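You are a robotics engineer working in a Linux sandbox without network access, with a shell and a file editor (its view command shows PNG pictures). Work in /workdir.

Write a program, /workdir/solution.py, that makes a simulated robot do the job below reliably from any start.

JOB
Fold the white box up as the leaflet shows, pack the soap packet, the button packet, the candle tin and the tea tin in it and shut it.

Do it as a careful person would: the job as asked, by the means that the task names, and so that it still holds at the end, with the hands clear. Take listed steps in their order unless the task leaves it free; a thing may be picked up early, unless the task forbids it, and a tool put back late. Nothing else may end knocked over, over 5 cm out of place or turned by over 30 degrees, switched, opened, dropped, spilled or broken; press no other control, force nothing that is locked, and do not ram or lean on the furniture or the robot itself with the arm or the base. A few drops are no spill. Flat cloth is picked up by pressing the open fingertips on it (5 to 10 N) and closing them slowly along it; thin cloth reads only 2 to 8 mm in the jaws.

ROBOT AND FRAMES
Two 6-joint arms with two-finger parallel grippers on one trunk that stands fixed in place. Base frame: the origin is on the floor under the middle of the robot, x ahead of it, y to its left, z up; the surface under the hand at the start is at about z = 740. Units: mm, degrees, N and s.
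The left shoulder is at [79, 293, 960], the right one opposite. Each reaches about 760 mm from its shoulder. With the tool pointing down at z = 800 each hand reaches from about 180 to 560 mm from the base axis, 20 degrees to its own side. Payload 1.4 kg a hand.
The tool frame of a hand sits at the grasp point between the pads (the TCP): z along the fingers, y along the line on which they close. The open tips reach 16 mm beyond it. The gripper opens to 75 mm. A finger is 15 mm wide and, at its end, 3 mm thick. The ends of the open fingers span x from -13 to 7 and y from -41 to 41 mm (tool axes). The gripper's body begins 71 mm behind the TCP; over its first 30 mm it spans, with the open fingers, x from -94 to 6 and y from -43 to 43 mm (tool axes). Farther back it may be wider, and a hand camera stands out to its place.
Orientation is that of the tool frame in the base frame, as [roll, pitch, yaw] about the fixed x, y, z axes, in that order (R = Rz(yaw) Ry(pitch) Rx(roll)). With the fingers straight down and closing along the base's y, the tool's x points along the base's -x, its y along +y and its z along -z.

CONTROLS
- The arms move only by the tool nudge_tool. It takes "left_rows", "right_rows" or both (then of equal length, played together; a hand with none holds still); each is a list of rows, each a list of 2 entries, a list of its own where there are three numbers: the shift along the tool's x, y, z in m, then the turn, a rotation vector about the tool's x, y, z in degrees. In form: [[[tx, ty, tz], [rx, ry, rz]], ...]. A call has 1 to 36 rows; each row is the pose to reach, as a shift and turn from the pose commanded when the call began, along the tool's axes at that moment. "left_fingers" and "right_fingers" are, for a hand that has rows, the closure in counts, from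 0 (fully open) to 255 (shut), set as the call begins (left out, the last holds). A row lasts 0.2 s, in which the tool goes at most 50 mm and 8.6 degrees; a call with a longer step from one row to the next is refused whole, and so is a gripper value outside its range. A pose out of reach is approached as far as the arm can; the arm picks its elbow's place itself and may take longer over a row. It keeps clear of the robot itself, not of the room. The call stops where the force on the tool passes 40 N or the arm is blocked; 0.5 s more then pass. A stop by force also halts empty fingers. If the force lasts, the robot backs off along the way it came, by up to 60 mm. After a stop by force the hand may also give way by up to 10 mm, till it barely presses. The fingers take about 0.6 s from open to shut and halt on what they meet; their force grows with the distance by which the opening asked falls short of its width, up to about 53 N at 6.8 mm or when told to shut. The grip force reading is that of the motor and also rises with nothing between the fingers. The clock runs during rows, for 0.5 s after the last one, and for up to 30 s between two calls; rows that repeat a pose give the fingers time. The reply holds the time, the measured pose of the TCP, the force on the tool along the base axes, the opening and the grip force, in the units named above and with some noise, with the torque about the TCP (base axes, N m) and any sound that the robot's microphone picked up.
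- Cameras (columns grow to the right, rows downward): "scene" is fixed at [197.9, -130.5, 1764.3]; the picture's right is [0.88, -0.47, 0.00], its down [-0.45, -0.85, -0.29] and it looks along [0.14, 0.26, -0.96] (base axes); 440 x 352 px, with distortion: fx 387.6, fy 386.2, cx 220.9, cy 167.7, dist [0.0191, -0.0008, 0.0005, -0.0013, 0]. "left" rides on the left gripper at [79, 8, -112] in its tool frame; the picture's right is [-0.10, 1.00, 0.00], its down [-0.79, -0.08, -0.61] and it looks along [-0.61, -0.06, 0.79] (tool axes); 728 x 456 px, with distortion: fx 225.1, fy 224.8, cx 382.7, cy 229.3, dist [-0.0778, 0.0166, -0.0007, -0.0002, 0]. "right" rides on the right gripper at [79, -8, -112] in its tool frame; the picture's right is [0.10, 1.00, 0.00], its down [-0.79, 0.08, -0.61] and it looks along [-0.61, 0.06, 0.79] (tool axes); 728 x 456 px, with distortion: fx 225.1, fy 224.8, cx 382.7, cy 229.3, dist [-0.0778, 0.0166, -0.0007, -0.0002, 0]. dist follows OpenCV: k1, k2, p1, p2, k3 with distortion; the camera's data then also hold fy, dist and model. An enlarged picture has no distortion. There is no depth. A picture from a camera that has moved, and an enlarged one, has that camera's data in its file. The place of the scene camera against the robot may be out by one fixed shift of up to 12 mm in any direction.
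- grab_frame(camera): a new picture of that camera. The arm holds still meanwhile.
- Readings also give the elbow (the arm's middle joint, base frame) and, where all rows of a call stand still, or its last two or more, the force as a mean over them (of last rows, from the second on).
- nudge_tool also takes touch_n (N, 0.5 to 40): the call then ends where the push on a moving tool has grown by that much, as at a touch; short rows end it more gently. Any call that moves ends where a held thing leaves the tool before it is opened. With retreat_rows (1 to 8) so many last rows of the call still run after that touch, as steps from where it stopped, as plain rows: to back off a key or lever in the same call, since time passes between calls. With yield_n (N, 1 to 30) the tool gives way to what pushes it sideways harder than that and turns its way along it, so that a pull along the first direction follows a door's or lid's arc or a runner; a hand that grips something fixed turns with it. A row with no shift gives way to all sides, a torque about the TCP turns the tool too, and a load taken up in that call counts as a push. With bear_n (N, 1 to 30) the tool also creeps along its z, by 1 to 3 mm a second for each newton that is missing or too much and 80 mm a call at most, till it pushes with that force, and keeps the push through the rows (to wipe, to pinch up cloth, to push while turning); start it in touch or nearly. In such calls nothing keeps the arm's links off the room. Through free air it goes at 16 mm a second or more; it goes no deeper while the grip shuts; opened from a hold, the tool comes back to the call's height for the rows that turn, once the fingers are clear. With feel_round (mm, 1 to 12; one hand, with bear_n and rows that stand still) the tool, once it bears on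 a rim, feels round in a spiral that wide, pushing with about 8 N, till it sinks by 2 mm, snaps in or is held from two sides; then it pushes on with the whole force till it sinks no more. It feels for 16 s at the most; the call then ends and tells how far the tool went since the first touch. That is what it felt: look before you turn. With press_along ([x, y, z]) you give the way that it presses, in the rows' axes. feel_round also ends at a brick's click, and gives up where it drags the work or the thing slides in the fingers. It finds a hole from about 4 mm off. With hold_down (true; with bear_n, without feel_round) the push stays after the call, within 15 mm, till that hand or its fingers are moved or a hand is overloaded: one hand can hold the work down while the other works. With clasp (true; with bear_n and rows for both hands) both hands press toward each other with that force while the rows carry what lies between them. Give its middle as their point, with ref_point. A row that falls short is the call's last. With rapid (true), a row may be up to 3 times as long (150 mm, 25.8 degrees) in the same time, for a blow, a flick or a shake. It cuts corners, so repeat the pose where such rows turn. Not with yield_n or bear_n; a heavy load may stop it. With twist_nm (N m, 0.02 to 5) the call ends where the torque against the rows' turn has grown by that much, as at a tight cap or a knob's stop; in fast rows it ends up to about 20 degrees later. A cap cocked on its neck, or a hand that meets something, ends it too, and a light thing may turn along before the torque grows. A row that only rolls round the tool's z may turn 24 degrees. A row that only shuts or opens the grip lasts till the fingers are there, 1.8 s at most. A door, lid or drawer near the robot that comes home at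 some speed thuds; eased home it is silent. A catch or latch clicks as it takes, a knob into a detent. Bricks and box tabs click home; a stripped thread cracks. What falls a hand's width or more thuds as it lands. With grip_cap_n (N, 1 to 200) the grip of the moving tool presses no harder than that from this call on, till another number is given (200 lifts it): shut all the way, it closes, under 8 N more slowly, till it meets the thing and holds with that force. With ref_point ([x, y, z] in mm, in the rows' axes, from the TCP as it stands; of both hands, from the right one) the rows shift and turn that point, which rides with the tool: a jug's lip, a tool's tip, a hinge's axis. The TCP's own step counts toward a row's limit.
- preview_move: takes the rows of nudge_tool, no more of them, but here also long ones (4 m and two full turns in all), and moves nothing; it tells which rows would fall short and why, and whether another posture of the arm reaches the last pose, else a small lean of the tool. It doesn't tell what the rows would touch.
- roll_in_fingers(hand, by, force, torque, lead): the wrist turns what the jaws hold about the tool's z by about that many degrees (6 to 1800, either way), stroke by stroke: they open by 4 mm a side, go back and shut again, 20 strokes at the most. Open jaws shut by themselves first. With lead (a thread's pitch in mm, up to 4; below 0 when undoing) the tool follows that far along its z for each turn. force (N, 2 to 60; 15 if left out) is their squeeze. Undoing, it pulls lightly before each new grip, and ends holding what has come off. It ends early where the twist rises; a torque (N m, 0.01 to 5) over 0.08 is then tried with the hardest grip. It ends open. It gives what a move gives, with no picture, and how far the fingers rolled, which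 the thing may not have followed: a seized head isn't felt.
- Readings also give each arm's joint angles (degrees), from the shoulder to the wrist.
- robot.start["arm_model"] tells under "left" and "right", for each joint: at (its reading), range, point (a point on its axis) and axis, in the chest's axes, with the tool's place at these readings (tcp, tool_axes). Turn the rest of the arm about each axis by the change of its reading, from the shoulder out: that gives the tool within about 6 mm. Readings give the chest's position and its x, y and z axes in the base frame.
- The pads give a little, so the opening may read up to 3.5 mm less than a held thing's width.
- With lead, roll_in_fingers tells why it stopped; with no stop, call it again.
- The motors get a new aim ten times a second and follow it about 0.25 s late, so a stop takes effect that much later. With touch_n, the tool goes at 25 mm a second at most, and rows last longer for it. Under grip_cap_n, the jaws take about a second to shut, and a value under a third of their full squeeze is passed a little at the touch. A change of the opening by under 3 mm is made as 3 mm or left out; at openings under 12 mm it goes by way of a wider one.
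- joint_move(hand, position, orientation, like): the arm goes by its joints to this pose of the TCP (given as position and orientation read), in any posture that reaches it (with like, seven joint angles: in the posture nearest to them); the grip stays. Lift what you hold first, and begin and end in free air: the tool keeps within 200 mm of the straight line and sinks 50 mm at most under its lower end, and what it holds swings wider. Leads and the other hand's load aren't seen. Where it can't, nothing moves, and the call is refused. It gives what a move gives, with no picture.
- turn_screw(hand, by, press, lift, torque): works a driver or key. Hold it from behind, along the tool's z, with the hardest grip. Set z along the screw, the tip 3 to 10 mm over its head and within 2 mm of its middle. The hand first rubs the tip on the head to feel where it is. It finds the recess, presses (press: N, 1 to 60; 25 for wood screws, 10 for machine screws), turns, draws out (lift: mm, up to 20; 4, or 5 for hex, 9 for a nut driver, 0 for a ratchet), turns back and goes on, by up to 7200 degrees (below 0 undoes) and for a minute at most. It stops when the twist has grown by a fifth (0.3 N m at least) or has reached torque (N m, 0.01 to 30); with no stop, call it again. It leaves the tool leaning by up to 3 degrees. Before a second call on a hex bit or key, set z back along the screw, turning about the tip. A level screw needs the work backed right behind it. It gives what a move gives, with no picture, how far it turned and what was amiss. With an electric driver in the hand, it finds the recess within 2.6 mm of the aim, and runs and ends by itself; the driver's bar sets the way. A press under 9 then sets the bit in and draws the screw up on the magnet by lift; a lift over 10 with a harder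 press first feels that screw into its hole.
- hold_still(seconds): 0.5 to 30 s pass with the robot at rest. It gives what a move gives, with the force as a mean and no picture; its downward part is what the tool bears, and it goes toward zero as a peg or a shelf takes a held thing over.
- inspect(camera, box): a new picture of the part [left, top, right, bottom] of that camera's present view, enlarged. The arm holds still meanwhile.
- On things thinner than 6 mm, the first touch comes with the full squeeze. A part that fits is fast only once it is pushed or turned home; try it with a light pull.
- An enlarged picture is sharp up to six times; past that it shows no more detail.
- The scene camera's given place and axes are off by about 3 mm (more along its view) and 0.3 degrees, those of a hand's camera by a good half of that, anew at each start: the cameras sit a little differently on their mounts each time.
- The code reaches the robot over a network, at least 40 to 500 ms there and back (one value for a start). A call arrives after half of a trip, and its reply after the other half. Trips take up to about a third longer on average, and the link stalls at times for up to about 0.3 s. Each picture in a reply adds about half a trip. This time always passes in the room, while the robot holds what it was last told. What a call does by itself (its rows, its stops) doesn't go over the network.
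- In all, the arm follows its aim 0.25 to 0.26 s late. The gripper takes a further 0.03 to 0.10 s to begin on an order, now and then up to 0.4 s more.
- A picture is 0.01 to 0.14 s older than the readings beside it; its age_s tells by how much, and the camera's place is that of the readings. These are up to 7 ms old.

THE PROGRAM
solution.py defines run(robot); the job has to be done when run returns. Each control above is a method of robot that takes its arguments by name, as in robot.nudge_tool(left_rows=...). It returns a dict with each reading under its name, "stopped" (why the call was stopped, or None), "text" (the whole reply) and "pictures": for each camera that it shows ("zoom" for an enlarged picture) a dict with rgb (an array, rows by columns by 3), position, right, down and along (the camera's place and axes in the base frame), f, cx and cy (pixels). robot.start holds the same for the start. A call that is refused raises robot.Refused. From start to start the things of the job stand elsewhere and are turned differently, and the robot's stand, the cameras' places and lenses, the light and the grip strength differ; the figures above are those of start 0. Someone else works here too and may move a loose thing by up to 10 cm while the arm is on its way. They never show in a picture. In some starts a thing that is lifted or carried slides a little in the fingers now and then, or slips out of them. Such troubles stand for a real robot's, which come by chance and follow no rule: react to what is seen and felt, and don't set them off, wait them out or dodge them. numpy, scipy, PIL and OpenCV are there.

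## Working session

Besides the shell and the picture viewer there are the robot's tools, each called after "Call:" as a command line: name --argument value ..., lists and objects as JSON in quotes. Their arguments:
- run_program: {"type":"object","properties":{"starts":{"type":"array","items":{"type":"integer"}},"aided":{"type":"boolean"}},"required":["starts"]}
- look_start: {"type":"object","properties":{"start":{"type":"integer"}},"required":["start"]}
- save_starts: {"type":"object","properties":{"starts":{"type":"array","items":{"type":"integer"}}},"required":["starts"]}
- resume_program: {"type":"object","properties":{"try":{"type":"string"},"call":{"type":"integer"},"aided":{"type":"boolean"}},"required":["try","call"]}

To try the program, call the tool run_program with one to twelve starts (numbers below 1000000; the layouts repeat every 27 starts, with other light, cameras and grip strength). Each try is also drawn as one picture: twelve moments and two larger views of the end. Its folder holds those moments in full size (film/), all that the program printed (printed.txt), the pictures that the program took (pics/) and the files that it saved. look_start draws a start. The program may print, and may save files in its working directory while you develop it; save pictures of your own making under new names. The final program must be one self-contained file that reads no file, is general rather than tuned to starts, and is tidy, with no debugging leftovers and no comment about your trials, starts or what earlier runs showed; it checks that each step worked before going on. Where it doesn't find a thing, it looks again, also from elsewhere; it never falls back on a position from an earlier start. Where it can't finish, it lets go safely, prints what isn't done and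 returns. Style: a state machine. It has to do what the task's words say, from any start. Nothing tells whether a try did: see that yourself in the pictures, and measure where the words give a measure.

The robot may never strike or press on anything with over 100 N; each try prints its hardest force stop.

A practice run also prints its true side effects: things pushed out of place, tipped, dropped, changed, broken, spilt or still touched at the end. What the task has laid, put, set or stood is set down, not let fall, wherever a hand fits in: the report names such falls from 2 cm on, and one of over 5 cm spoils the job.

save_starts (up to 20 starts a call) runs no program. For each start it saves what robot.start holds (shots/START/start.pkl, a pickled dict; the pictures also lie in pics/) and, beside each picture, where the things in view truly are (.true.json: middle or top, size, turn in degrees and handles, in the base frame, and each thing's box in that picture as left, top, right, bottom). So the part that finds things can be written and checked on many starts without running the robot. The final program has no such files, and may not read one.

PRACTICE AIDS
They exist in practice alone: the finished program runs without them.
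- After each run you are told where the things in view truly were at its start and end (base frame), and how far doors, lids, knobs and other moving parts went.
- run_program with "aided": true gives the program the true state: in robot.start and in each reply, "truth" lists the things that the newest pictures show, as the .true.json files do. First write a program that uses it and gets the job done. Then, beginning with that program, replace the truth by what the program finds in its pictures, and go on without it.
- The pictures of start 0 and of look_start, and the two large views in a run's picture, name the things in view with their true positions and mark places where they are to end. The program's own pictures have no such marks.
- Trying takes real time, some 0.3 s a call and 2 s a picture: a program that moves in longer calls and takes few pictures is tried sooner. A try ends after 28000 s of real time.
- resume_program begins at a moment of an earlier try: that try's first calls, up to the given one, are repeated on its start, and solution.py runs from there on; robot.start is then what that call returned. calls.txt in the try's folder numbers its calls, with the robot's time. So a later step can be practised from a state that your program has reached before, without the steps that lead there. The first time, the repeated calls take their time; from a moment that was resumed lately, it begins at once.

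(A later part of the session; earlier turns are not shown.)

```bash
cd /workdir; ls runs/004_start0 runs/004_start0/*/; cat runs/004_start0/calls.txt; cut -c1-900 runs/004_start0/printed.txt
```

```text
runs/004_start0:
calls.txt
film
film.png
pics
printed.txt
solution.py

runs/004_start0/film/:
00_0s.png
01_0s.png
02_0s.png
03_0s.png
04_0s.png
05_0s.png
06_3s.png
07_3s.png
08_3s.png
09_3s.png
10_3s.png
11_3s.png

runs/004_start0/pics/:
000_left.json
000_left.png
000_right.json
000_right.png
000_scene.json
000_scene.png
001_zoom.json
001_zoom.png
002_zoom.json
002_zoom.png
003_zoom.json
003_zoom.png
004_zoom.json
004_zoom.png
005_zoom.json
005_zoom.png
1 0.1 s inspect
2 0.3 s inspect
3 0.6 s inspect
4 0.8 s inspect
5 1.0 s inspect
6 2.0 s nudge_tool
7 2.1 s preview_move
8 3.3 s hold_still
['Refused', 'start']
1.67 times; it has an f, cx and cy of its own
{'position': array([ 197.9, -130.5, 1764.3]), 'right': array([ 0.8844, -0.4668,  0.    ]), 'down': array([-0.4469, -0.8466, -0.2891]), 'along': array([ 0.135 ,  0.2557, -0.9573]), 'f': 646.5, 'cx': 53.6, 'cy': 279.8, 'age_s': 0.108, 'rgb': (351, 440, 3)}
time_s: 2.0
left_position: [348.2, 185.9, 959.7]
left_orientation: [-179.8, -0.2, -179.9]
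left_wrist_force: [-0.3, -0.1, -1.2]
left_torque: [-0.02, -0.01, -0.01]
left_finger_gap: 74.9
left_finger_force: 0.1
left_joint angles: [18.9, 17.6, 0.0, 88.8, 73.7, 89.8, 18.9]
left_elbow: [153.9, 268.0, 1212.1]
right_position: [317.2, -103.0, 951.5]
right_orientation: [179.6, 0.1, 180.0]
right_wrist_force: [0.1, -0.9, 0.8]
right_torque: [0.03, 0.03, -0.01]
right_finger_gap: 74.9
right_finger_force: 0.0
right_joint angles: [33.1, 19.3, 0.0, 88.4, 72.1, 89.7, 33.0]
right_elbow: [150.0, -241.0, 1208.8]
left joints allow a turn about the tool's z of: [140.0, -100.0]
chest position: [-0.2, 0.1, 960.0]
chest axes: [[1.0, 0.0, 0.0], [0.0, 1.0, 0.0], [0.0, 0.0, 1.0]]
dict_keys(['stopped', 'text', 'time_s', 'left_position', 'left_orientation', 'left_wrist_force', 'left_torque', 'left_finger_gap', 'left_finger_force', 'left_joint angles', 'left_elbow', 'right_position', 'right_orientation', 'right_wrist_force', 'right_torque', 'right_finger_gap', 'right_finger_force', 'right_joint angles', 'right_elbow', "left joints allow a turn about the tool's z of", 'chest position', 'chest axes', 'truth', 'pictures']) dict_keys([])
{'stopped': None, 'text': 'left hand would fall short: row 1 (row 1: joint 6 at its end (1 is at the shoulder); short by 107.0 mm and 0.0 degrees; no clear posture reaches the last pose from here)', 'left hand would fall short': 'row 1 (row 1: joint 6 at its end (1 is at the shoulder); short by 107.0 mm and 0.0 degrees; no clear posture reaches the last pose from here)', 'truth': [{'name': 'white box', 'centre': [374.0, 25.0, 741.0], 'size': [193.0, 138.0, 3.0], 'yaw': -63.0, 'tilt': 0, 'foot_top_z': [740.0, 743.0]}, {'name': 'soap packet', 'centre': [230.0, 236.0, 749.0], 'size': [62.0, 40.0, 19.0], 'yaw': 63.0, 'tilt': 0, 'foot_top_z': [740.0, 759.0]}, {'name':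 'white box inside', 'top': [375.0, 25.0, 743.0], 'size': [166.0, 101.0], 'yaw': -63.0}, {'name': 'button packet', 'centre': [376.0, -193.0, 749.0], 'size': [56.0, 38.0, 18.0], 'yaw': 106.0, 'tilt': 0, 'foot_top_z': [740.0, 758.0
{'stopped': None, 'text': 'time_s: 3.3\nleft_position: [348.4, 185.7, 959.6]\nleft_orientation: [-179.8, -0.2, -179.9]\nleft_wrist_force: [0.0, 0.3, -0.6]\nleft_mean force: [-0.45, 0.24, -0.52]\nleft_torque: [-0.03, 0.0, 0.01]\nleft_finger_gap: 74.9\nleft_finger_force: 0.0\nleft_joint angles: [18.9, 17.6, 0.0, 88.8, 73.7, 89.8, 18.9]\nleft_elbow: [155.1, 267.9, 1211.9]\nright_position: [317.2, -103.0, 951.5]\nright_orientation: [179.6, 0.1, 180.0]\nright_wrist_force: [0.2, 0.8, 0.1]\nright_mean force: [-0.2, -0.1, -0.13]\nright_torque: [0.05, -0.04, -0.03]\nright_finger_gap: 74.9\nright_finger_force: 0.0\nright_joint angles: [33.1, 19.3, 0.0, 88.4, 72.1, 89.7, 33.0]\nright_elbow: [150.0, -241.0, 1208.8]\nchest position: [-0.2, 0.1, 960.0]\nchest axes: [[1.0, 0.0, 0.0], [0.0, 1.0, 0.0], [0.0, 0.0, 1.0]]', 'time_s': 3.3, 'left_position': [348.4, 185.7, 959.6], 'left_orientation': [-179.8, 
```

```bash
cd /workdir; python3 -c "
import cv2,numpy as np
ims=[cv2.imread(f'runs/004_start0/pics/00{i}_zoom.png') for i in (1,2,3)]
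ims=[cv2.resize(cv2.convertScaleAbs(i,alpha=1.8),None,fx=1.5,fy=1.5,interpolation=cv2.INTER_CUBIC) for i in ims]
h=min(i.shape[0] for i in ims)
cv2.imwrite('pics/m1.png',np.hstack([i[:h] for i in ims]))
ims=[cv2.imread(f'runs/004_start0/pics/00{i}_zoom.png') for i in (4,5)]
ims=[cv2.convertScaleAbs(i,alpha=1.6) for i in ims]
h=min(i.shape[0] for i in ims)
cv2.imwrite('pics/m2.png',np.hstack([i[:h] for i in ims]))
"
```

```text
(no output)
```

View /workdir/pics/m1.png

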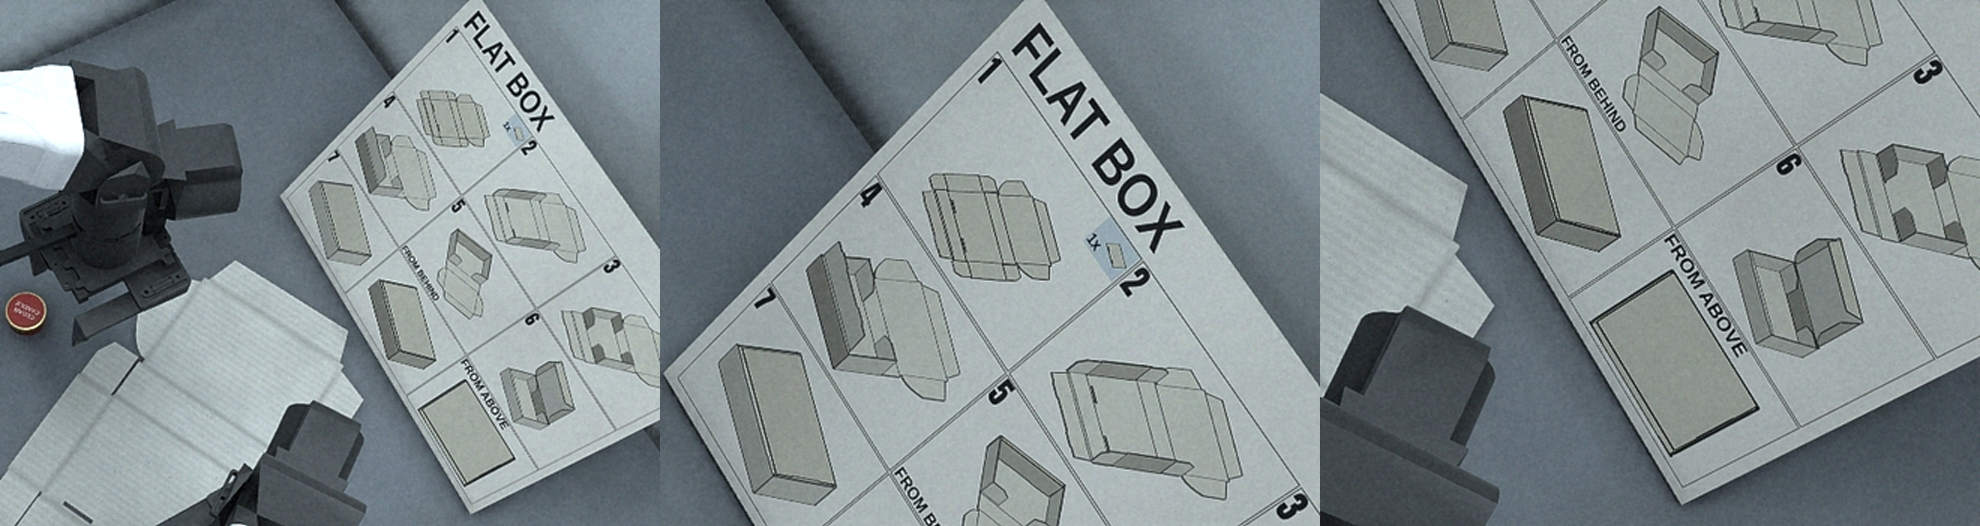

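View /workdir/pics/m2.png

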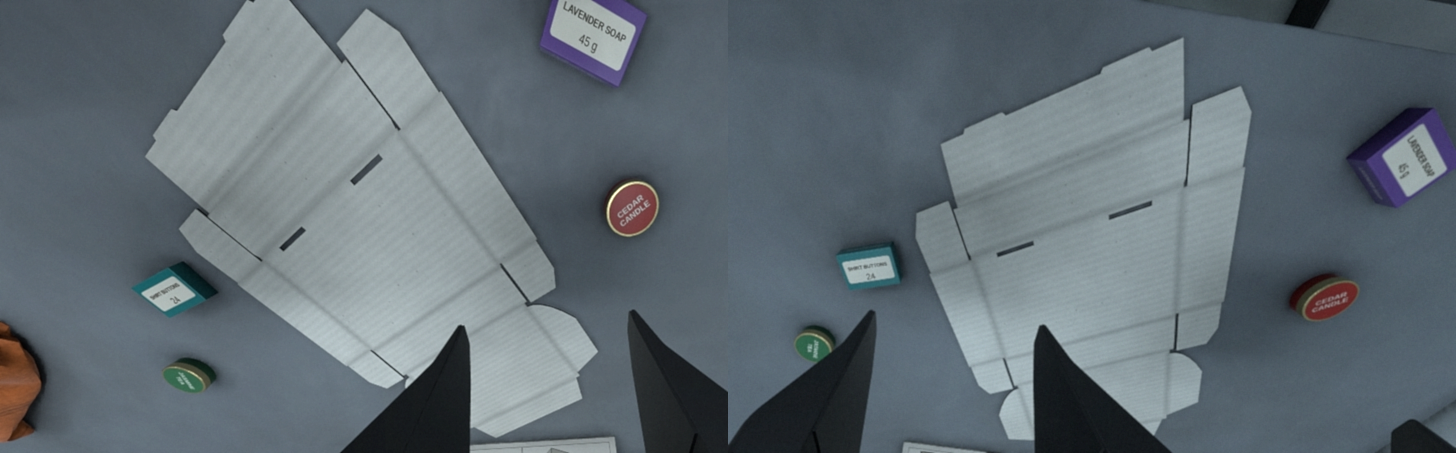

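```bash
cd /workdir; python3 -c "
import cv2,numpy as np
ids=list(range(12,29))+[54,55,1]
ims=[cv2.convertScaleAbs(cv2.imread(f'shots/{i}/pics/000_scene.png'),alpha=1.4) for i in ids]
for i,m in zip(ids,ims): cv2.putText(m,str(i),(5,25),0,0.9,(0,255,255),2)
rows=[np.hstack(ims[i:i+5]) for i in range(0,20,5)]
cv2.imwrite('pics/m2.png',cv2.resize(np.vstack(rows),None,fx=0.85,fy=0.85,interpolation=cv2.INTER_AREA))
"
python3 - <<'E'
import json,pickle,numpy as np
for i in list(range(29))+[54,55]:
    T={}
    for c in ['scene','left','right']:
        for t in json.load(open(f'/workdir/shots/{i}/pics/000_{c}.true.json'))['things']: T[t['name']]=t
    d=pickle.load(open(f'/workdir/shots/{i}/start.pkl','rb'))
    s=d['pictures']['scene']
    print(i,T['white box']['centre'][:2],T['white box']['yaw'],[[int(v) for v in T[n]['centre'][:2]] if n in T else None for n in ['soap packet','candle tin','button packet','tea tin']],'cam',s['position'].round().astype(int).tolist(),int(s['f']),'L',[int(v) for v in d['left_position']],'R',[int(v) for v in d['right_position']], int(d['chest position'][2]))
E
```

```text
0 [374.0, 25.0] -63.0 [[230, 236], [347, 270], [376, -193], [483, -263]] cam [198, -130, 1764] 387 L [348, 184, 951] R [317, -102, 951] 960
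1 [459.0, -25.0] 140.0 [[450, 264], [302, 283], [474, -300], [233, -318]] cam [229, 211, 1782] 388 L [355, 173, 952] R [297, -150, 1006] 960
2 [314.0, 90.0] -78.0 [[271, 307], [464, 344], [337, -285], [338, -122]] cam [158, 504, 1619] 431 L [285, 174, 1002] R [270, -36, 951] 959
3 [405.0, -31.0] -71.0 [[383, 262], [476, 281], [306, -269], [456, -268]] cam [173, -238, 1737] 435 L [318, 103, 973] R [292, -161, 1011] 960
4 [333.0, 57.0] -105.0 [[459, 326], [373, 277], [454, -188], [278, -173]] cam [208, 14, 1824] 323 L [233, 491, 974] R [285, -428, 1017] 959
5 [295.0, 41.0] -114.0 [[247, 273], [342, 274], [423, -248], [255, -196]] cam [54, 20, 1727] 387 L [331, 216, 951] R [320, -90, 951] 960
6 [385.0, 74.0] -113.0 [[387, 349], [476, 296], [339, -121], [439, -197]] cam [316, 46, 1743] 377 L [305, 250, 951] R [270, -39, 951] 959
7 [286.0, 84.0] -73.0 [[219, 313], [346, 362], [323, -179], [372, -114]] cam [160, -132, 1679] 412 L [303, 251, 951] R [269, -29, 950] 960
8 [398.0, 91.0] -80.0 [[356, 286], [273, 332], [343, -184], [487, -125]] cam [80, 74, 1713] 350 L [308, 247, 996] R [268, -51, 951] 959
9 [286.0, 113.0] -100.0 [[359, 326], [302, 478], [276, -123], [374, -90]] cam [126, 159, 1740] 393 L [290, 267, 979] R [272, 6, 951] 959
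10 [310.0, 93.0] -106.0 [[344, 314], [415, 281], [345, -182], [441, -145]] cam [120, 54, 1683] 385 L [330, 215, 972] R [323, -75, 951] 960
11 [354.0, 82.0] -94.0 [[357, 322], [482, 325], [339, -147], [267, -274]] cam [39, 96, 1772] 492 L [317, 235, 951] R [265, -62, 985] 960
12 [409.0, 58.0] -81.0 [[463, 287], [335, 251], [571, -102], [451, -159]] cam [340, -17, 1712] 331 L [291, 163, 1023] R [317, -105, 952] 960
13 [315.0, 58.0] -97.0 [[317, 259], [369, 386], [367, -141], [243, -160]] cam [88, -6, 1717] 442 L [317, 235, 988] R [269, -44, 950] 960
14 [404.0, 59.0] -112.0 [[585, 285], [394, 429], [385, -161], [418, -257]] cam [70, -74, 2088] 492 L [235, 495, 997] R [269, -42, 951] 960
15 [381.0, 0.0] -88.0 [[276, 214], [496, 213], [330, -209], [511, -285]] cam [96, -120, 1662] 347 L [354, 172, 951] R [309, -124, 951] 960
16 [410.0, -14.0] -90.0 [[286, 251], [529, 279], [383, -380], [344, -254]] cam [295, 34, 1779] 367 L [358, 166, 951] R [349, -181, 951] 960
17 [439.0, -12.0] -72.0 [[350, 175], [487, 206], [610, -249], [493, -269]] cam [256, -384, 1717] 431 L [312, 116, 990] R [314, -536, 952] 960
18 [328.0, -56.0] -87.0 [[395, 312], [224, 164], [270, -318], [352, -272]] cam [44, -320, 2082] 471 L [318, 104, 951] R [291, -164, 977] 960
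19 [395.0, 145.0] -74.0 [[429, 430], [307, 335], [520, -52], [292, -70]] cam [222, 192, 1778] 405 L [302, 338, 951] R [272, -2, 971] 960
20 [367.0, -48.0] -92.0 [[405, 237], [323, 162], [279, -283], [466, -270]] cam [226, -20, 1763] 423 L [313, 108, 951] R [328, -219, 951] 959
21 [425.0, 83.0] -96.0 [[515, 372], [324, 272], [319, -167], [490, -164]] cam [159, -160, 2082] 492 L [340, 198, 951] R [267, -49, 951] 959
22 [294.0, -42.0] -70.0 [[391, 289], [346, 207], [218, -352], [397, -235]] cam [165, -236, 1776] 305 L [313, 113, 951] R [297, -151, 981] 960
23 [431.0, -16.0] -70.0 [[328, 165], [412, 185], [389, -288], [581, -221]] cam [185, -161, 1704] 433 L [316, 109, 951] R [308, -126, 951] 959
24 [405.0, 40.0] -88.0 [[387, 275], [621, 322], [433, -152], [300, -233]] cam [114, 477, 2105] 492 L [242, 484, 991] R [320, -90, 951] 960
25 [382.0, 12.0] -98.0 [[343, 347], [355, 251], [319, -234], [476, -272]] cam [208, -72, 1760] 413 L [293, 161, 992] R [304, -136, 976] 960
26 [326.0, 10.0] -80.0 [[598, 195], [365, 243], [275, -295], [433, -218]] cam [47, -406, 2037] 473 L [297, 152, 1007] R [353, -174, 951] 960
27 [374.0, 25.0] -63.0 [[230, 236], [347, 270], [376, -193], [483, -263]] cam [172, -159, 1817] 303 L [361, 158, 951] R [268, -451, 978] 960
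28 [459.0, -25.0] 140.0 [[450, 264], [302, 283], [474, -300], [233, -318]] cam [-24, -48, 1747] 397 L [358, 166, 952] R [344, -192, 952] 960
54 [374.0, 25.0] -63.0 [[230, 236], [347, 270], [376, -193], [483, -263]] cam [190, -27, 1773] 370 L [339, 202, 951] R [362, -157, 951] 960
55 [459.0, -25.0] 140.0 [[450, 264], [302, 283], [474, -300], [233, -318]] cam [232, 175, 1792] 378 L [309, 127, 952] R [339, -200, 976] 960
```

View /workdir/pics/m2.png

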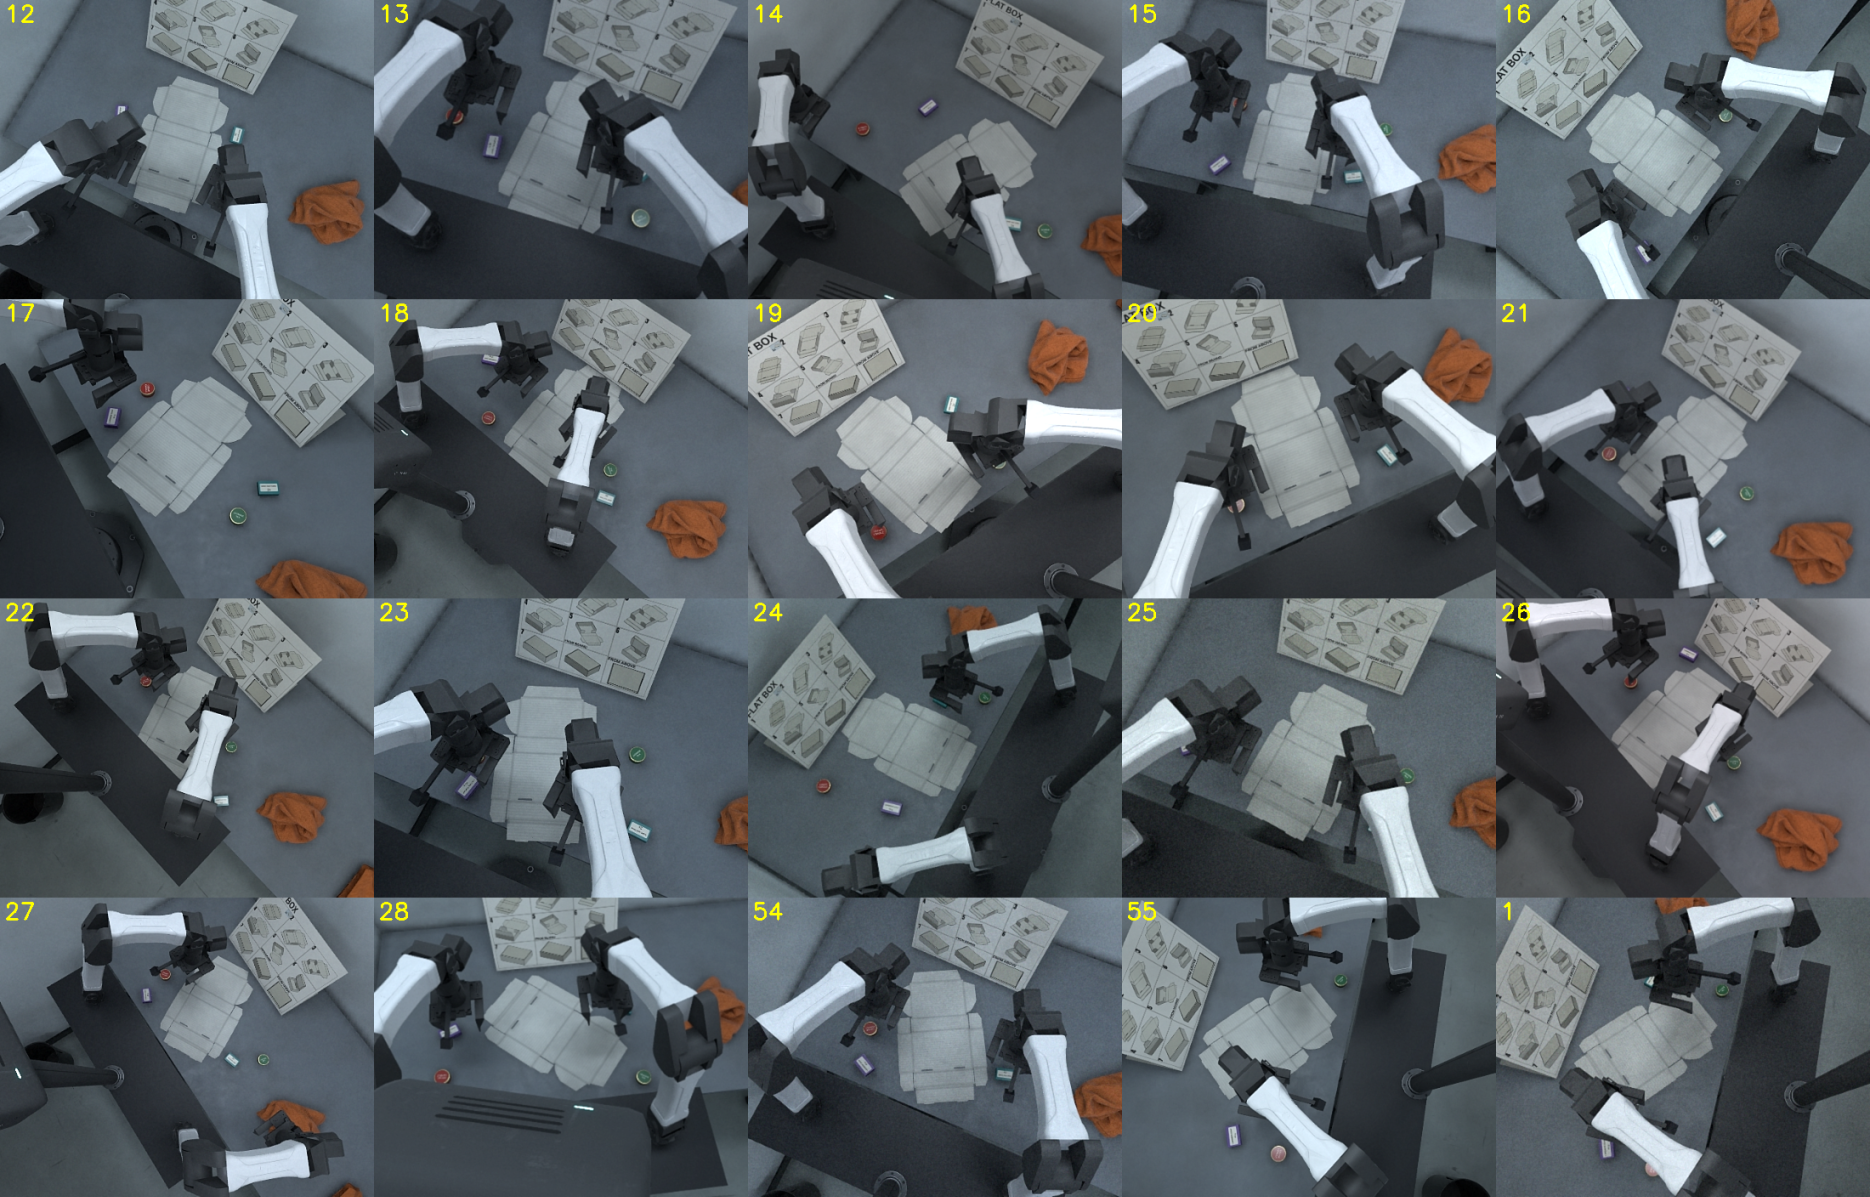

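```bash
cd /workdir; cat > solution.py <<'E'
import numpy as np
def run(robot):
    s=1/0.85
    x0,y0,x1,y1=[int(v*s) for v in (195,0,325,112)]
    for j in range(3):
        for i in range(3):
            cx=x0+(i+0.5)*(x1-x0)/3; cy=y0+(j+0.5)*(y1-y0)/3
            b=[int(cx-36),max(0,int(cy-29)),int(cx+36),int(cy+29)]
            robot.inspect(camera='scene', box=b)
E
```

```text
(no output)
```

Call:
run_program --starts '[22]'

```text
start 22: the program ran to its end; ended at 1 s after 9 calls; force stops 0; side effects: none; picture: runs/005_start22/film.png
truly, at the start (base frame, mm): white box middle [294.0, -42.0, 741.0], turned -70.0 degrees; soap packet middle [391.0, 289.0, 749.0], turned -54.0 degrees; white box inside top [295.0, -42.0, 743.0], turned -70.0 degrees; button packet middle [218.0, -352.0, 749.0], turned -41.0 degrees; candle tin middle [346.0, 207.0, 750.0], turned -20.0 degrees; tea tin middle [397.0, -235.0, 750.0], turned -39.0 degrees; white box left back ear middle [340.0, 102.0, 741.0], turned to 0.0 degrees (shut 90.0, open 0.0); white box left side middle [253.0, 71.0, 741.0], turned to 0.0 degrees (shut 90.0, open 0.0); white box left lid wing middle [429.0, 124.0, 741.0], turned to 0.0 degrees (shut 90.0, open 0.0); white box right side middle [335.0, -155.0, 741.0], turned to 0.0 degrees (shut 90.0, open 0.0); white box right front ear middle [246.0, -187.0, 741.0], turned to -0.0 degrees (shut 90.0, open 0.0); white box back wall middle [381.0, -10.0, 741.0], turned to -0.0 degrees (shut 90.0, open 0.0); white box front wall middle [207.0, -74.0, 741.0], turned to -0.0 degrees (shut 90.0, open 0.0); white box left front ear middle [164.0, 38.0, 741.0], turned to -0.0 degrees (shut 90.0, open 0.0); white box right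 back ear middle [422.0, -123.0, 741.0], turned to 0.0 degrees (shut 90.0, open 0.0); white box wall top middle [181.0, -83.0, 741.0], turned to -0.0 degrees (shut 90.0, open 0.0)
truly, at the end (base frame, mm): white box middle [294.0, -42.0, 741.0], turned -70.0 degrees; soap packet middle [391.0, 289.0, 749.0], turned -54.0 degrees; white box inside top [295.0, -42.0, 743.0], turned -70.0 degrees; button packet middle [218.0, -352.0, 749.0], turned -41.0 degrees; candle tin middle [346.0, 207.0, 750.0], turned -20.0 degrees; tea tin middle [397.0, -235.0, 750.0], turned -39.0 degrees; white box left back ear middle [340.0, 102.0, 741.0], turned to 0.0 degrees (shut 90.0, open 0.0); white box left side middle [253.0, 71.0, 741.0], turned to 0.0 degrees (shut 90.0, open 0.0); white box left lid wing middle [429.0, 124.0, 741.0], turned to 0.0 degrees (shut 90.0, open 0.0); white box right side middle [335.0, -155.0, 741.0], turned to 0.0 degrees (shut 90.0, open 0.0); white box right front ear middle [246.0, -187.0, 741.0], turned to -0.0 degrees (shut 90.0, open 0.0); white box back wall middle [381.0, -10.0, 741.0], turned to -0.0 degrees (shut 90.0, open 0.0); white box front wall middle [207.0, -74.0, 741.0], turned to -0.0 degrees (shut 90.0, open 0.0); white box left front ear middle [164.0, 38.0, 741.0], turned to -0.0 degrees (shut 90.0, open 0.0); white box right back ear middle [422.0, -123.0, 741.0], turned to 0.0 degrees (shut 90.0, open 0.0); white box wall top middle [181.0, -83.0, 741.0], turned to -0.0 degrees (shut 90.0, open 0.0)
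truly, parts that move: white box left back ear turns from 90 (shut) to 0 (open) degrees: 0 at the start, 0 to 0 on the way, 0 at the end; white box left side turns from 90 (shut) to 0 (open) degrees: 0 at the start, 0 to 0 on the way, 0 at the end; white box left lid wing turns from 90 (shut) to 0 (open) degrees: 0 at the start, 0 to 0 on the way, 0 at the end; white box right side turns from 90 (shut) to 0 (open) degrees: 0 at the start, 0 to 0 on the way, 0 at the end; white box right front ear turns from 90 (shut) to 0 (open) degrees: -0 at the start, -0 to -0 on the way, -0 at the end; white box back wall turns from 90 (shut) to 0 (open) degrees: -0 at the start, -0 to -0 on the way, -0 at the end; white box front wall turns from 90 (shut) to 0 (open) degrees: -0 at the start, -0 to -0 on the way, -0 at the end; white box left front ear turns from 90 (shut) to 0 (open) degrees: -0 at the start, -0 to -0 on the way, -0 at the end
```

```bash
cd /workdir; cat > /tmp/mos.py <<'E'
import cv2,numpy as np,json
d='runs/005_start22/pics/'
s=json.load(open(d+'000_scene.json'))
F=s['f']*6.2
W,H=1100,950
ox,oy=(225-s['cx'])*6.2,(0-s['cy'])*6.2
out=np.zeros((H,W,3),np.uint8)
for i in range(1,10):
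    j=json.load(open(d+f'00{i}_zoom.json')); im=cv2.imread(d+f'00{i}_zoom.png')
    k=F/j['f']
    M=np.array([[k,0,-j['cx']*k-ox],[0,k,-j['cy']*k-oy]])
    w=cv2.warpAffine(im,M,(W,H),flags=cv2.INTER_CUBIC); m=cv2.erode(cv2.warpAffine(np.ones(im.shape[:2],np.uint8),M,(W,H)),np.ones((5,5)))
    out[m>0]=w[m>0]
cv2.imwrite('pics/m1.png',out)
E
python3 /tmp/mos.py
```

```text
(no output)
```

View /workdir/pics/m1.png

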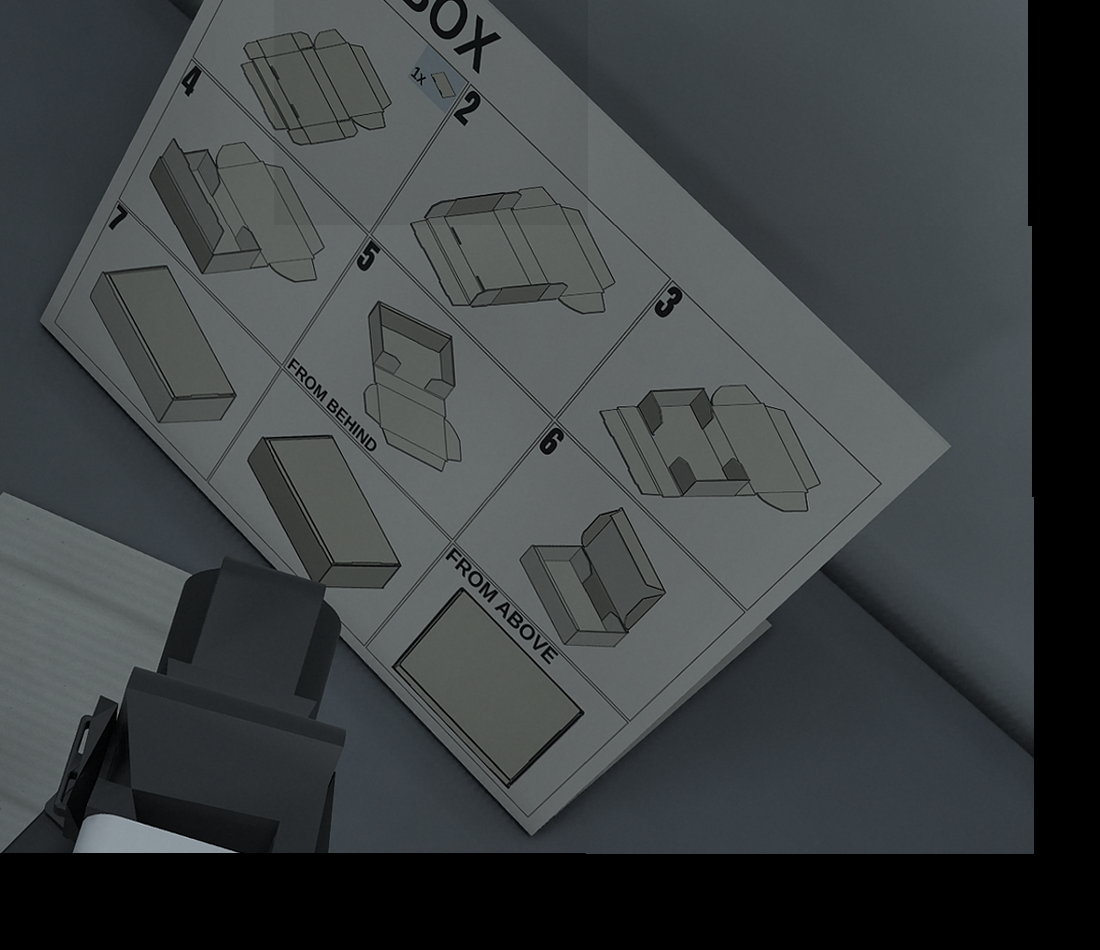

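```bash
cd /workdir; python3 -c "
import cv2,numpy as np
im=cv2.imread('pics/m1.png')
src=np.float32([[193,62],[746,609],[527,816],[54,319]])
dst=np.float32([[20,440],[1700,440],[1700,1260],[20,1260]])
H=cv2.getPerspectiveTransform(src,dst)
o=cv2.warpPerspective(cv2.convertScaleAbs(im,alpha=2.3,beta=-10),H,(1720,1280),flags=cv2.INTER_CUBIC)
cv2.imwrite('pics/m2.png',o)
"
```

```text
(no output)
```

View /workdir/pics/m2.png

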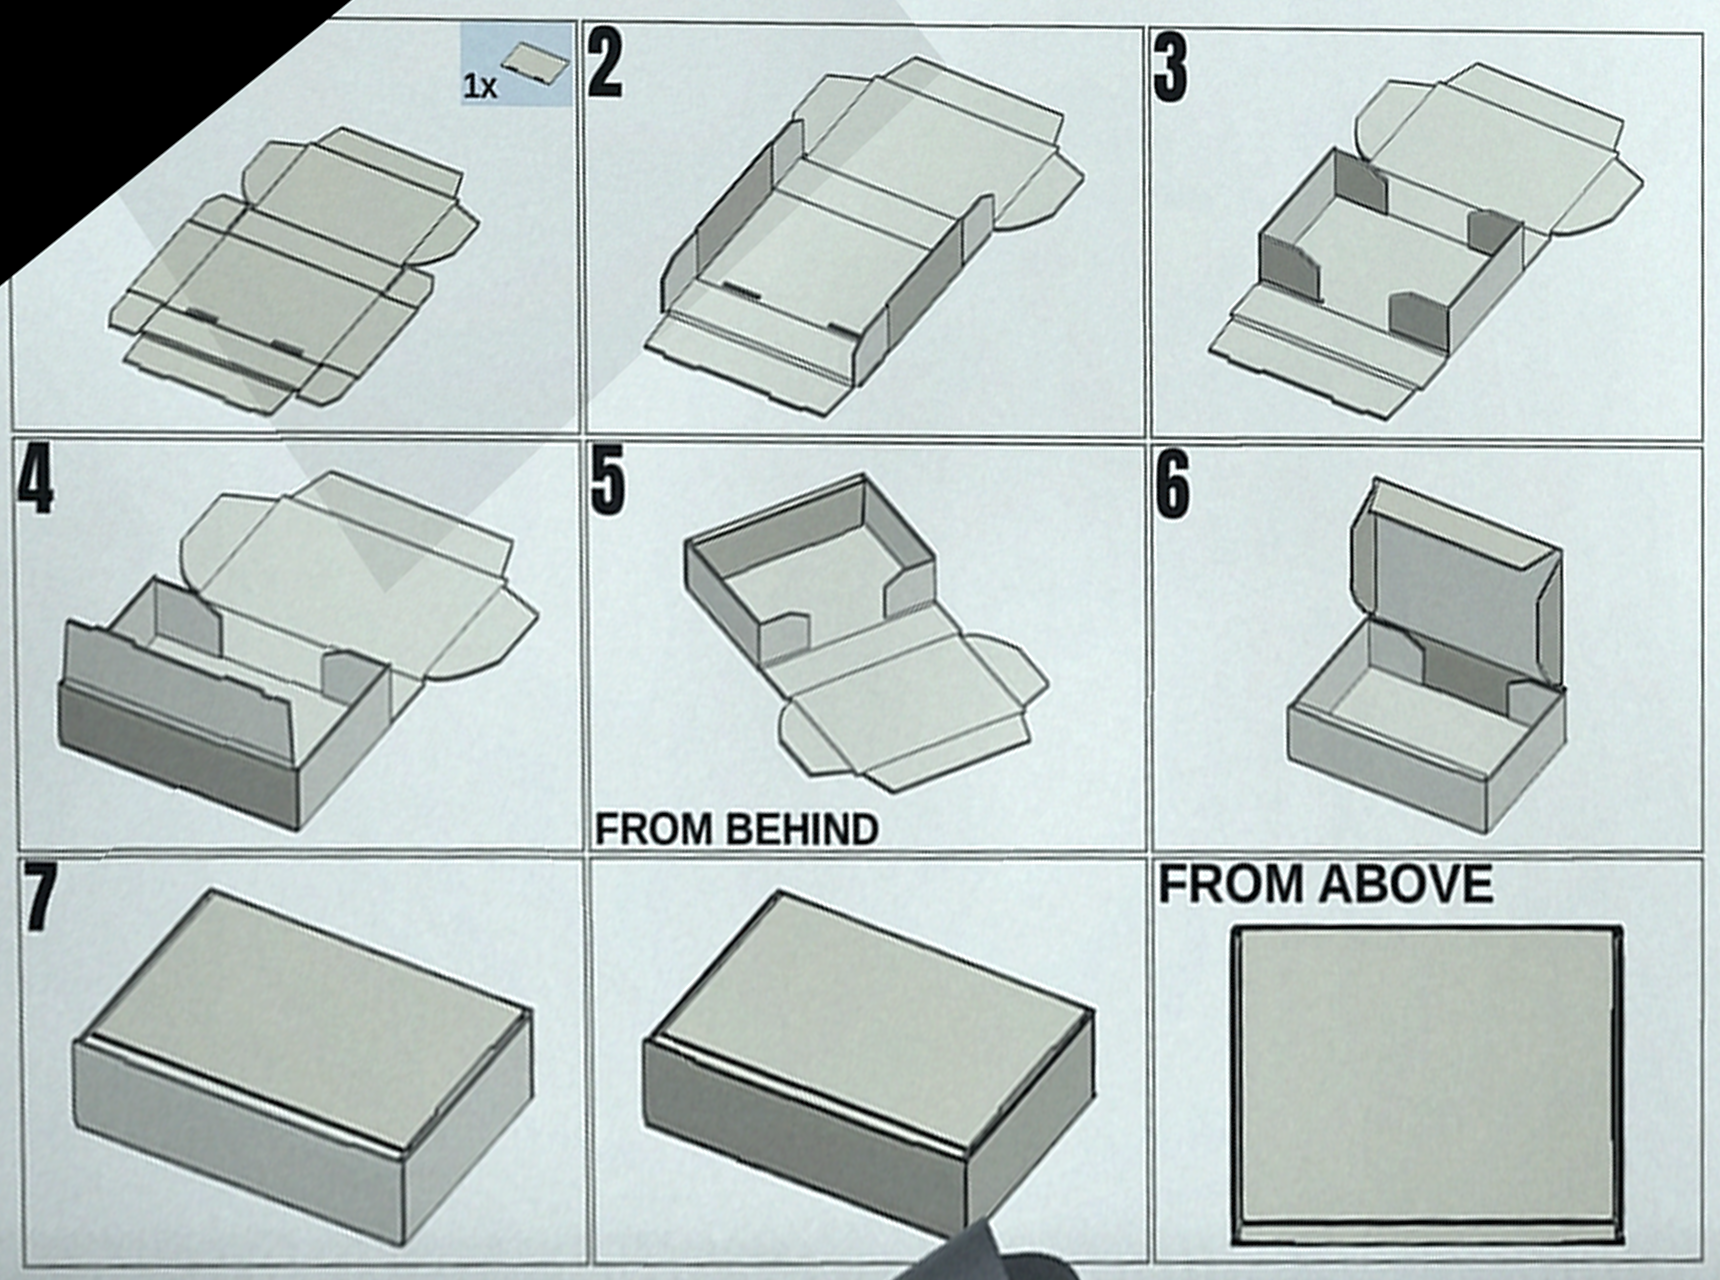

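View /workdir/runs/005_start22/film.png

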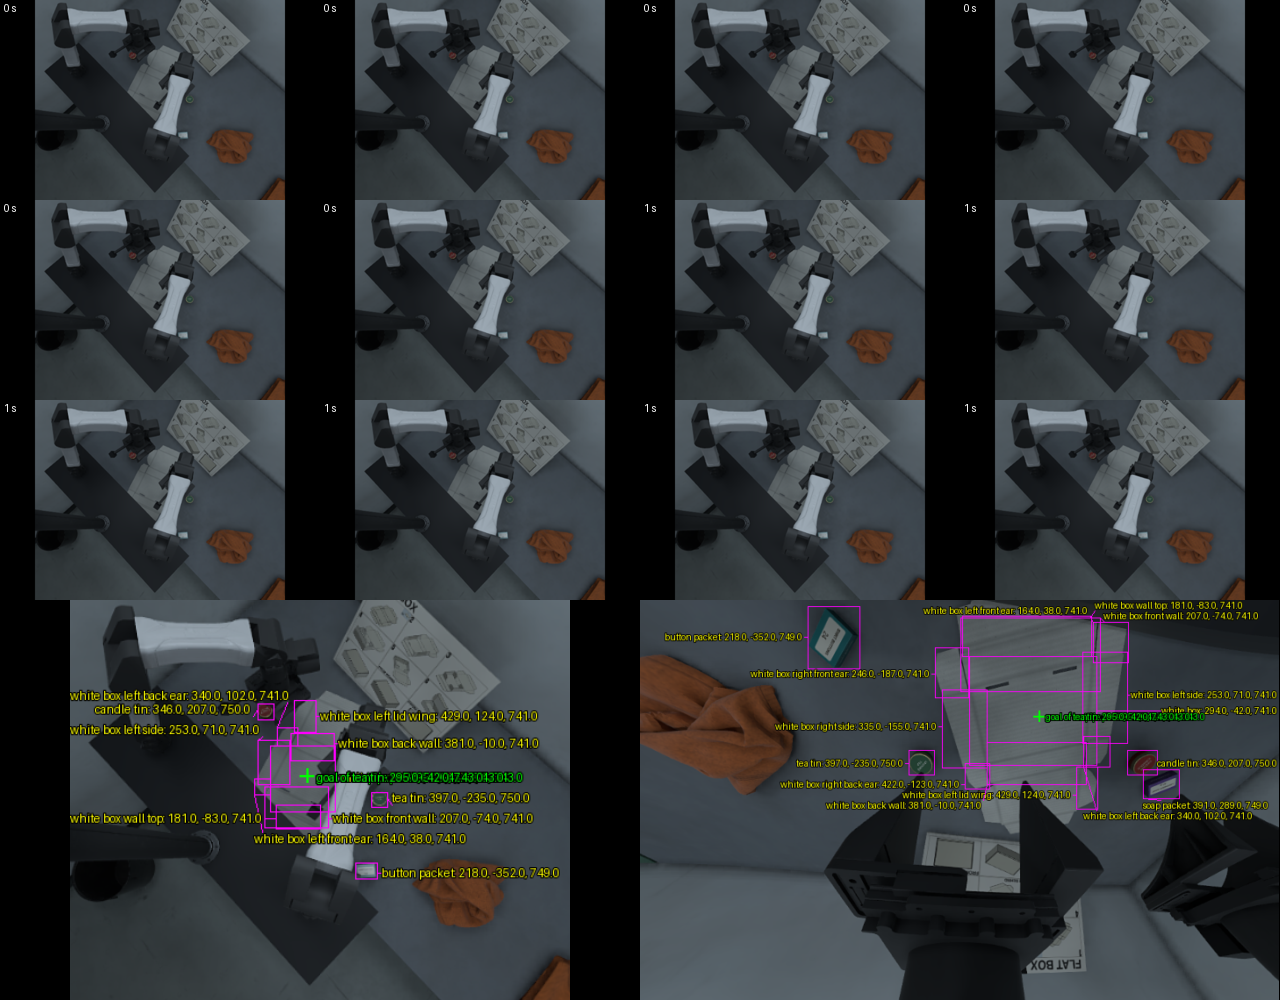

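```bash
cd /workdir; python3 - <<'E'
import json,numpy as np,collections
acc=collections.defaultdict(lambda:collections.defaultdict(list))
for i in range(27):
    T={}
    for c in ['scene','left','right']:
        for t in json.load(open(f'shots/{i}/pics/000_{c}.true.json'))['things']: T[t['name']]=t
    b=T['white box']; a=np.radians(b['yaw']+90); R=np.array([[np.cos(a),np.sin(a),0],[-np.sin(a),np.cos(a),0],[0,0,1]])
    c=np.array(b['centre']); c[2]=740
    for n,t in T.items():
        if not n.startswith('white'): continue
        for k in ('centre','pivot','top'):
            if k in t: acc[n][k].append(R@(np.array(t[k])-c))
        if 'handles' in t: acc[n]['h'].append(R@(np.array(t['handles'][0])-c))
        if 'axis' in t: acc[n]['axis'].append(R@np.array(t['axis']))
        if 'shut_open' in t: acc[n]['so'].append(t['shut_open'])
        if 'now' in t: acc[n]['now'].append([t['now']])
for n in sorted(acc):
    print(n,len(next(iter(acc[n].values()))),{k:np.round(np.mean(v,0),1).tolist() for k,v in acc[n].items()})
E
python3 -c "
import importlib
for m in ['numpy','scipy','cv2','PIL','matplotlib','numba','sklearn','skimage']:
    try: print(m,importlib.import_module(m).__version__)
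    except Exception as e: print(m,'no')
"; which gcc g++ cc clang
```

```text
white box 27 {'centre': [0.0, 0.0, 1.0]}
white box back wall 26 {'centre': [92.7, 0.1, 1.0], 'pivot': [69.0, 0.0, 1.0], 'axis': [-0.0, -1.0, 0.0], 'so': [90.0, 0.0], 'now': [0.0]}
white box front wall 26 {'centre': [-92.8, 0.1, 1.0], 'pivot': [-69.2, -0.1, 1.0], 'axis': [0.0, 1.0, 0.0], 'so': [90.0, 0.0], 'now': [0.0]}
white box inner wall 21 {'centre': [-146.3, 0.1, 1.0], 'pivot': [-123.0, 0.1, 1.0], 'h': [-161.3, 0.0, 1.0], 'axis': [0.0, 1.0, 0.0], 'so': [90.0, 0.0], 'now': [0.0]}
white box inside 27 {'top': [1.6, 0.0, 3.0]}
white box left back ear 23 {'centre': [92.2, 119.9, 1.0], 'pivot': [65.7, 120.8, 1.0], 'h': [112.2, 110.5, 1.0], 'axis': [-0.0, -1.0, 0.0], 'so': [90.0, 0.0], 'now': [0.0]}
white box left front ear 25 {'centre': [-94.9, 120.0, 1.0], 'pivot': [-65.6, 120.7, 1.0], 'h': [-117.7, 110.6, 1.0], 'axis': [0.0, 1.0, 0.0], 'so': [90.0, 0.0], 'now': [0.0]}
white box left lid wing 6 {'centre': [182.9, 109.8, 1.0], 'pivot': [180.0, 92.2, 1.0], 'h': [193.6, 123.1, 1.0], 'axis': [1.0, -0.0, 0.0], 'so': [90.0, 0.0], 'now': [0.0]}
white box left side 26 {'centre': [-0.0, 120.2, 1.0], 'pivot': [0.1, 96.5, 1.0], 'axis': [1.0, -0.0, 0.0], 'so': [90.0, 0.0], 'now': [0.0]}
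white box lid 2 {'centre': [179.8, -0.1, 1.0], 'pivot': [115.6, -0.3, 1.0], 'axis': [0.0, -1.0, 0.0], 'so': [90.0, 0.0], 'now': [0.0]}
white box lid flap 1 {'centre': [263.4, 0.4, 1.0], 'pivot': [243.5, 0.7, 1.0], 'h': [274.8, 0.8, 1.0], 'axis': [0.0, -1.0, 0.0], 'so': [90.0, 0.0], 'now': [0.0]}
white box right back ear 22 {'centre': [92.0, -119.9, 1.0], 'pivot': [65.7, -120.8, 1.0], 'h': [112.2, -115.8, 1.0], 'axis': [-0.0, -1.0, 0.0], 'so': [90.0, 0.0], 'now': [0.0]}
white box right front ear 26 {'centre': [-95.0, -120.1, 1.0], 'pivot': [-65.8, -120.7, 1.0], 'h': [-117.8, -115.7, 1.0], 'axis': [0.0, 1.0, 0.0], 'so': [90.0, 0.0], 'now': [0.0]}
white box right lid wing 7 {'centre': [183.1, -109.7, 1.0], 'pivot': [180.3, -92.1, 1.0], 'h': [194.0, -123.4, 1.0], 'axis': [-1.0, 0.0, 0.0], 'so': [90.0, 0.0], 'now': [0.0]}
white box right side 25 {'centre': [-0.1, -120.1, 1.0], 'pivot': [-0.2, -96.4, 1.0], 'axis': [-1.0, 0.0, 0.0], 'so': [90.0, 0.0], 'now': [0.0]}
white box wall top 25 {'centre': [-119.7, 0.0, 1.0], 'pivot': [-116.2, -0.0, 1.0], 'axis': [0.0, 1.0, 0.0], 'so': [90.0, 0.0], 'now': [0.0]}
numpy 2.3.5
scipy 1.16.1
cv2 4.12.0
PIL 12.3.0
matplotlib no
numba no
sklearn no
skimage nowhich: no gcc in (/usr/local/sbin:/usr/local/bin:/usr/sbin:/usr/bin:/sbin:/bin)
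which: no g++ in (/usr/local/sbin:/usr/local/bin:/usr/sbin:/usr/bin:/sbin:/bin)
which: no cc in (/usr/local/sbin:/usr/local/bin:/usr/sbin:/usr/bin:/sbin:/bin)
which: no clang in (/usr/local/sbin:/usr/local/bin:/usr/sbin:/usr/bin:/sbin:/bin)
```

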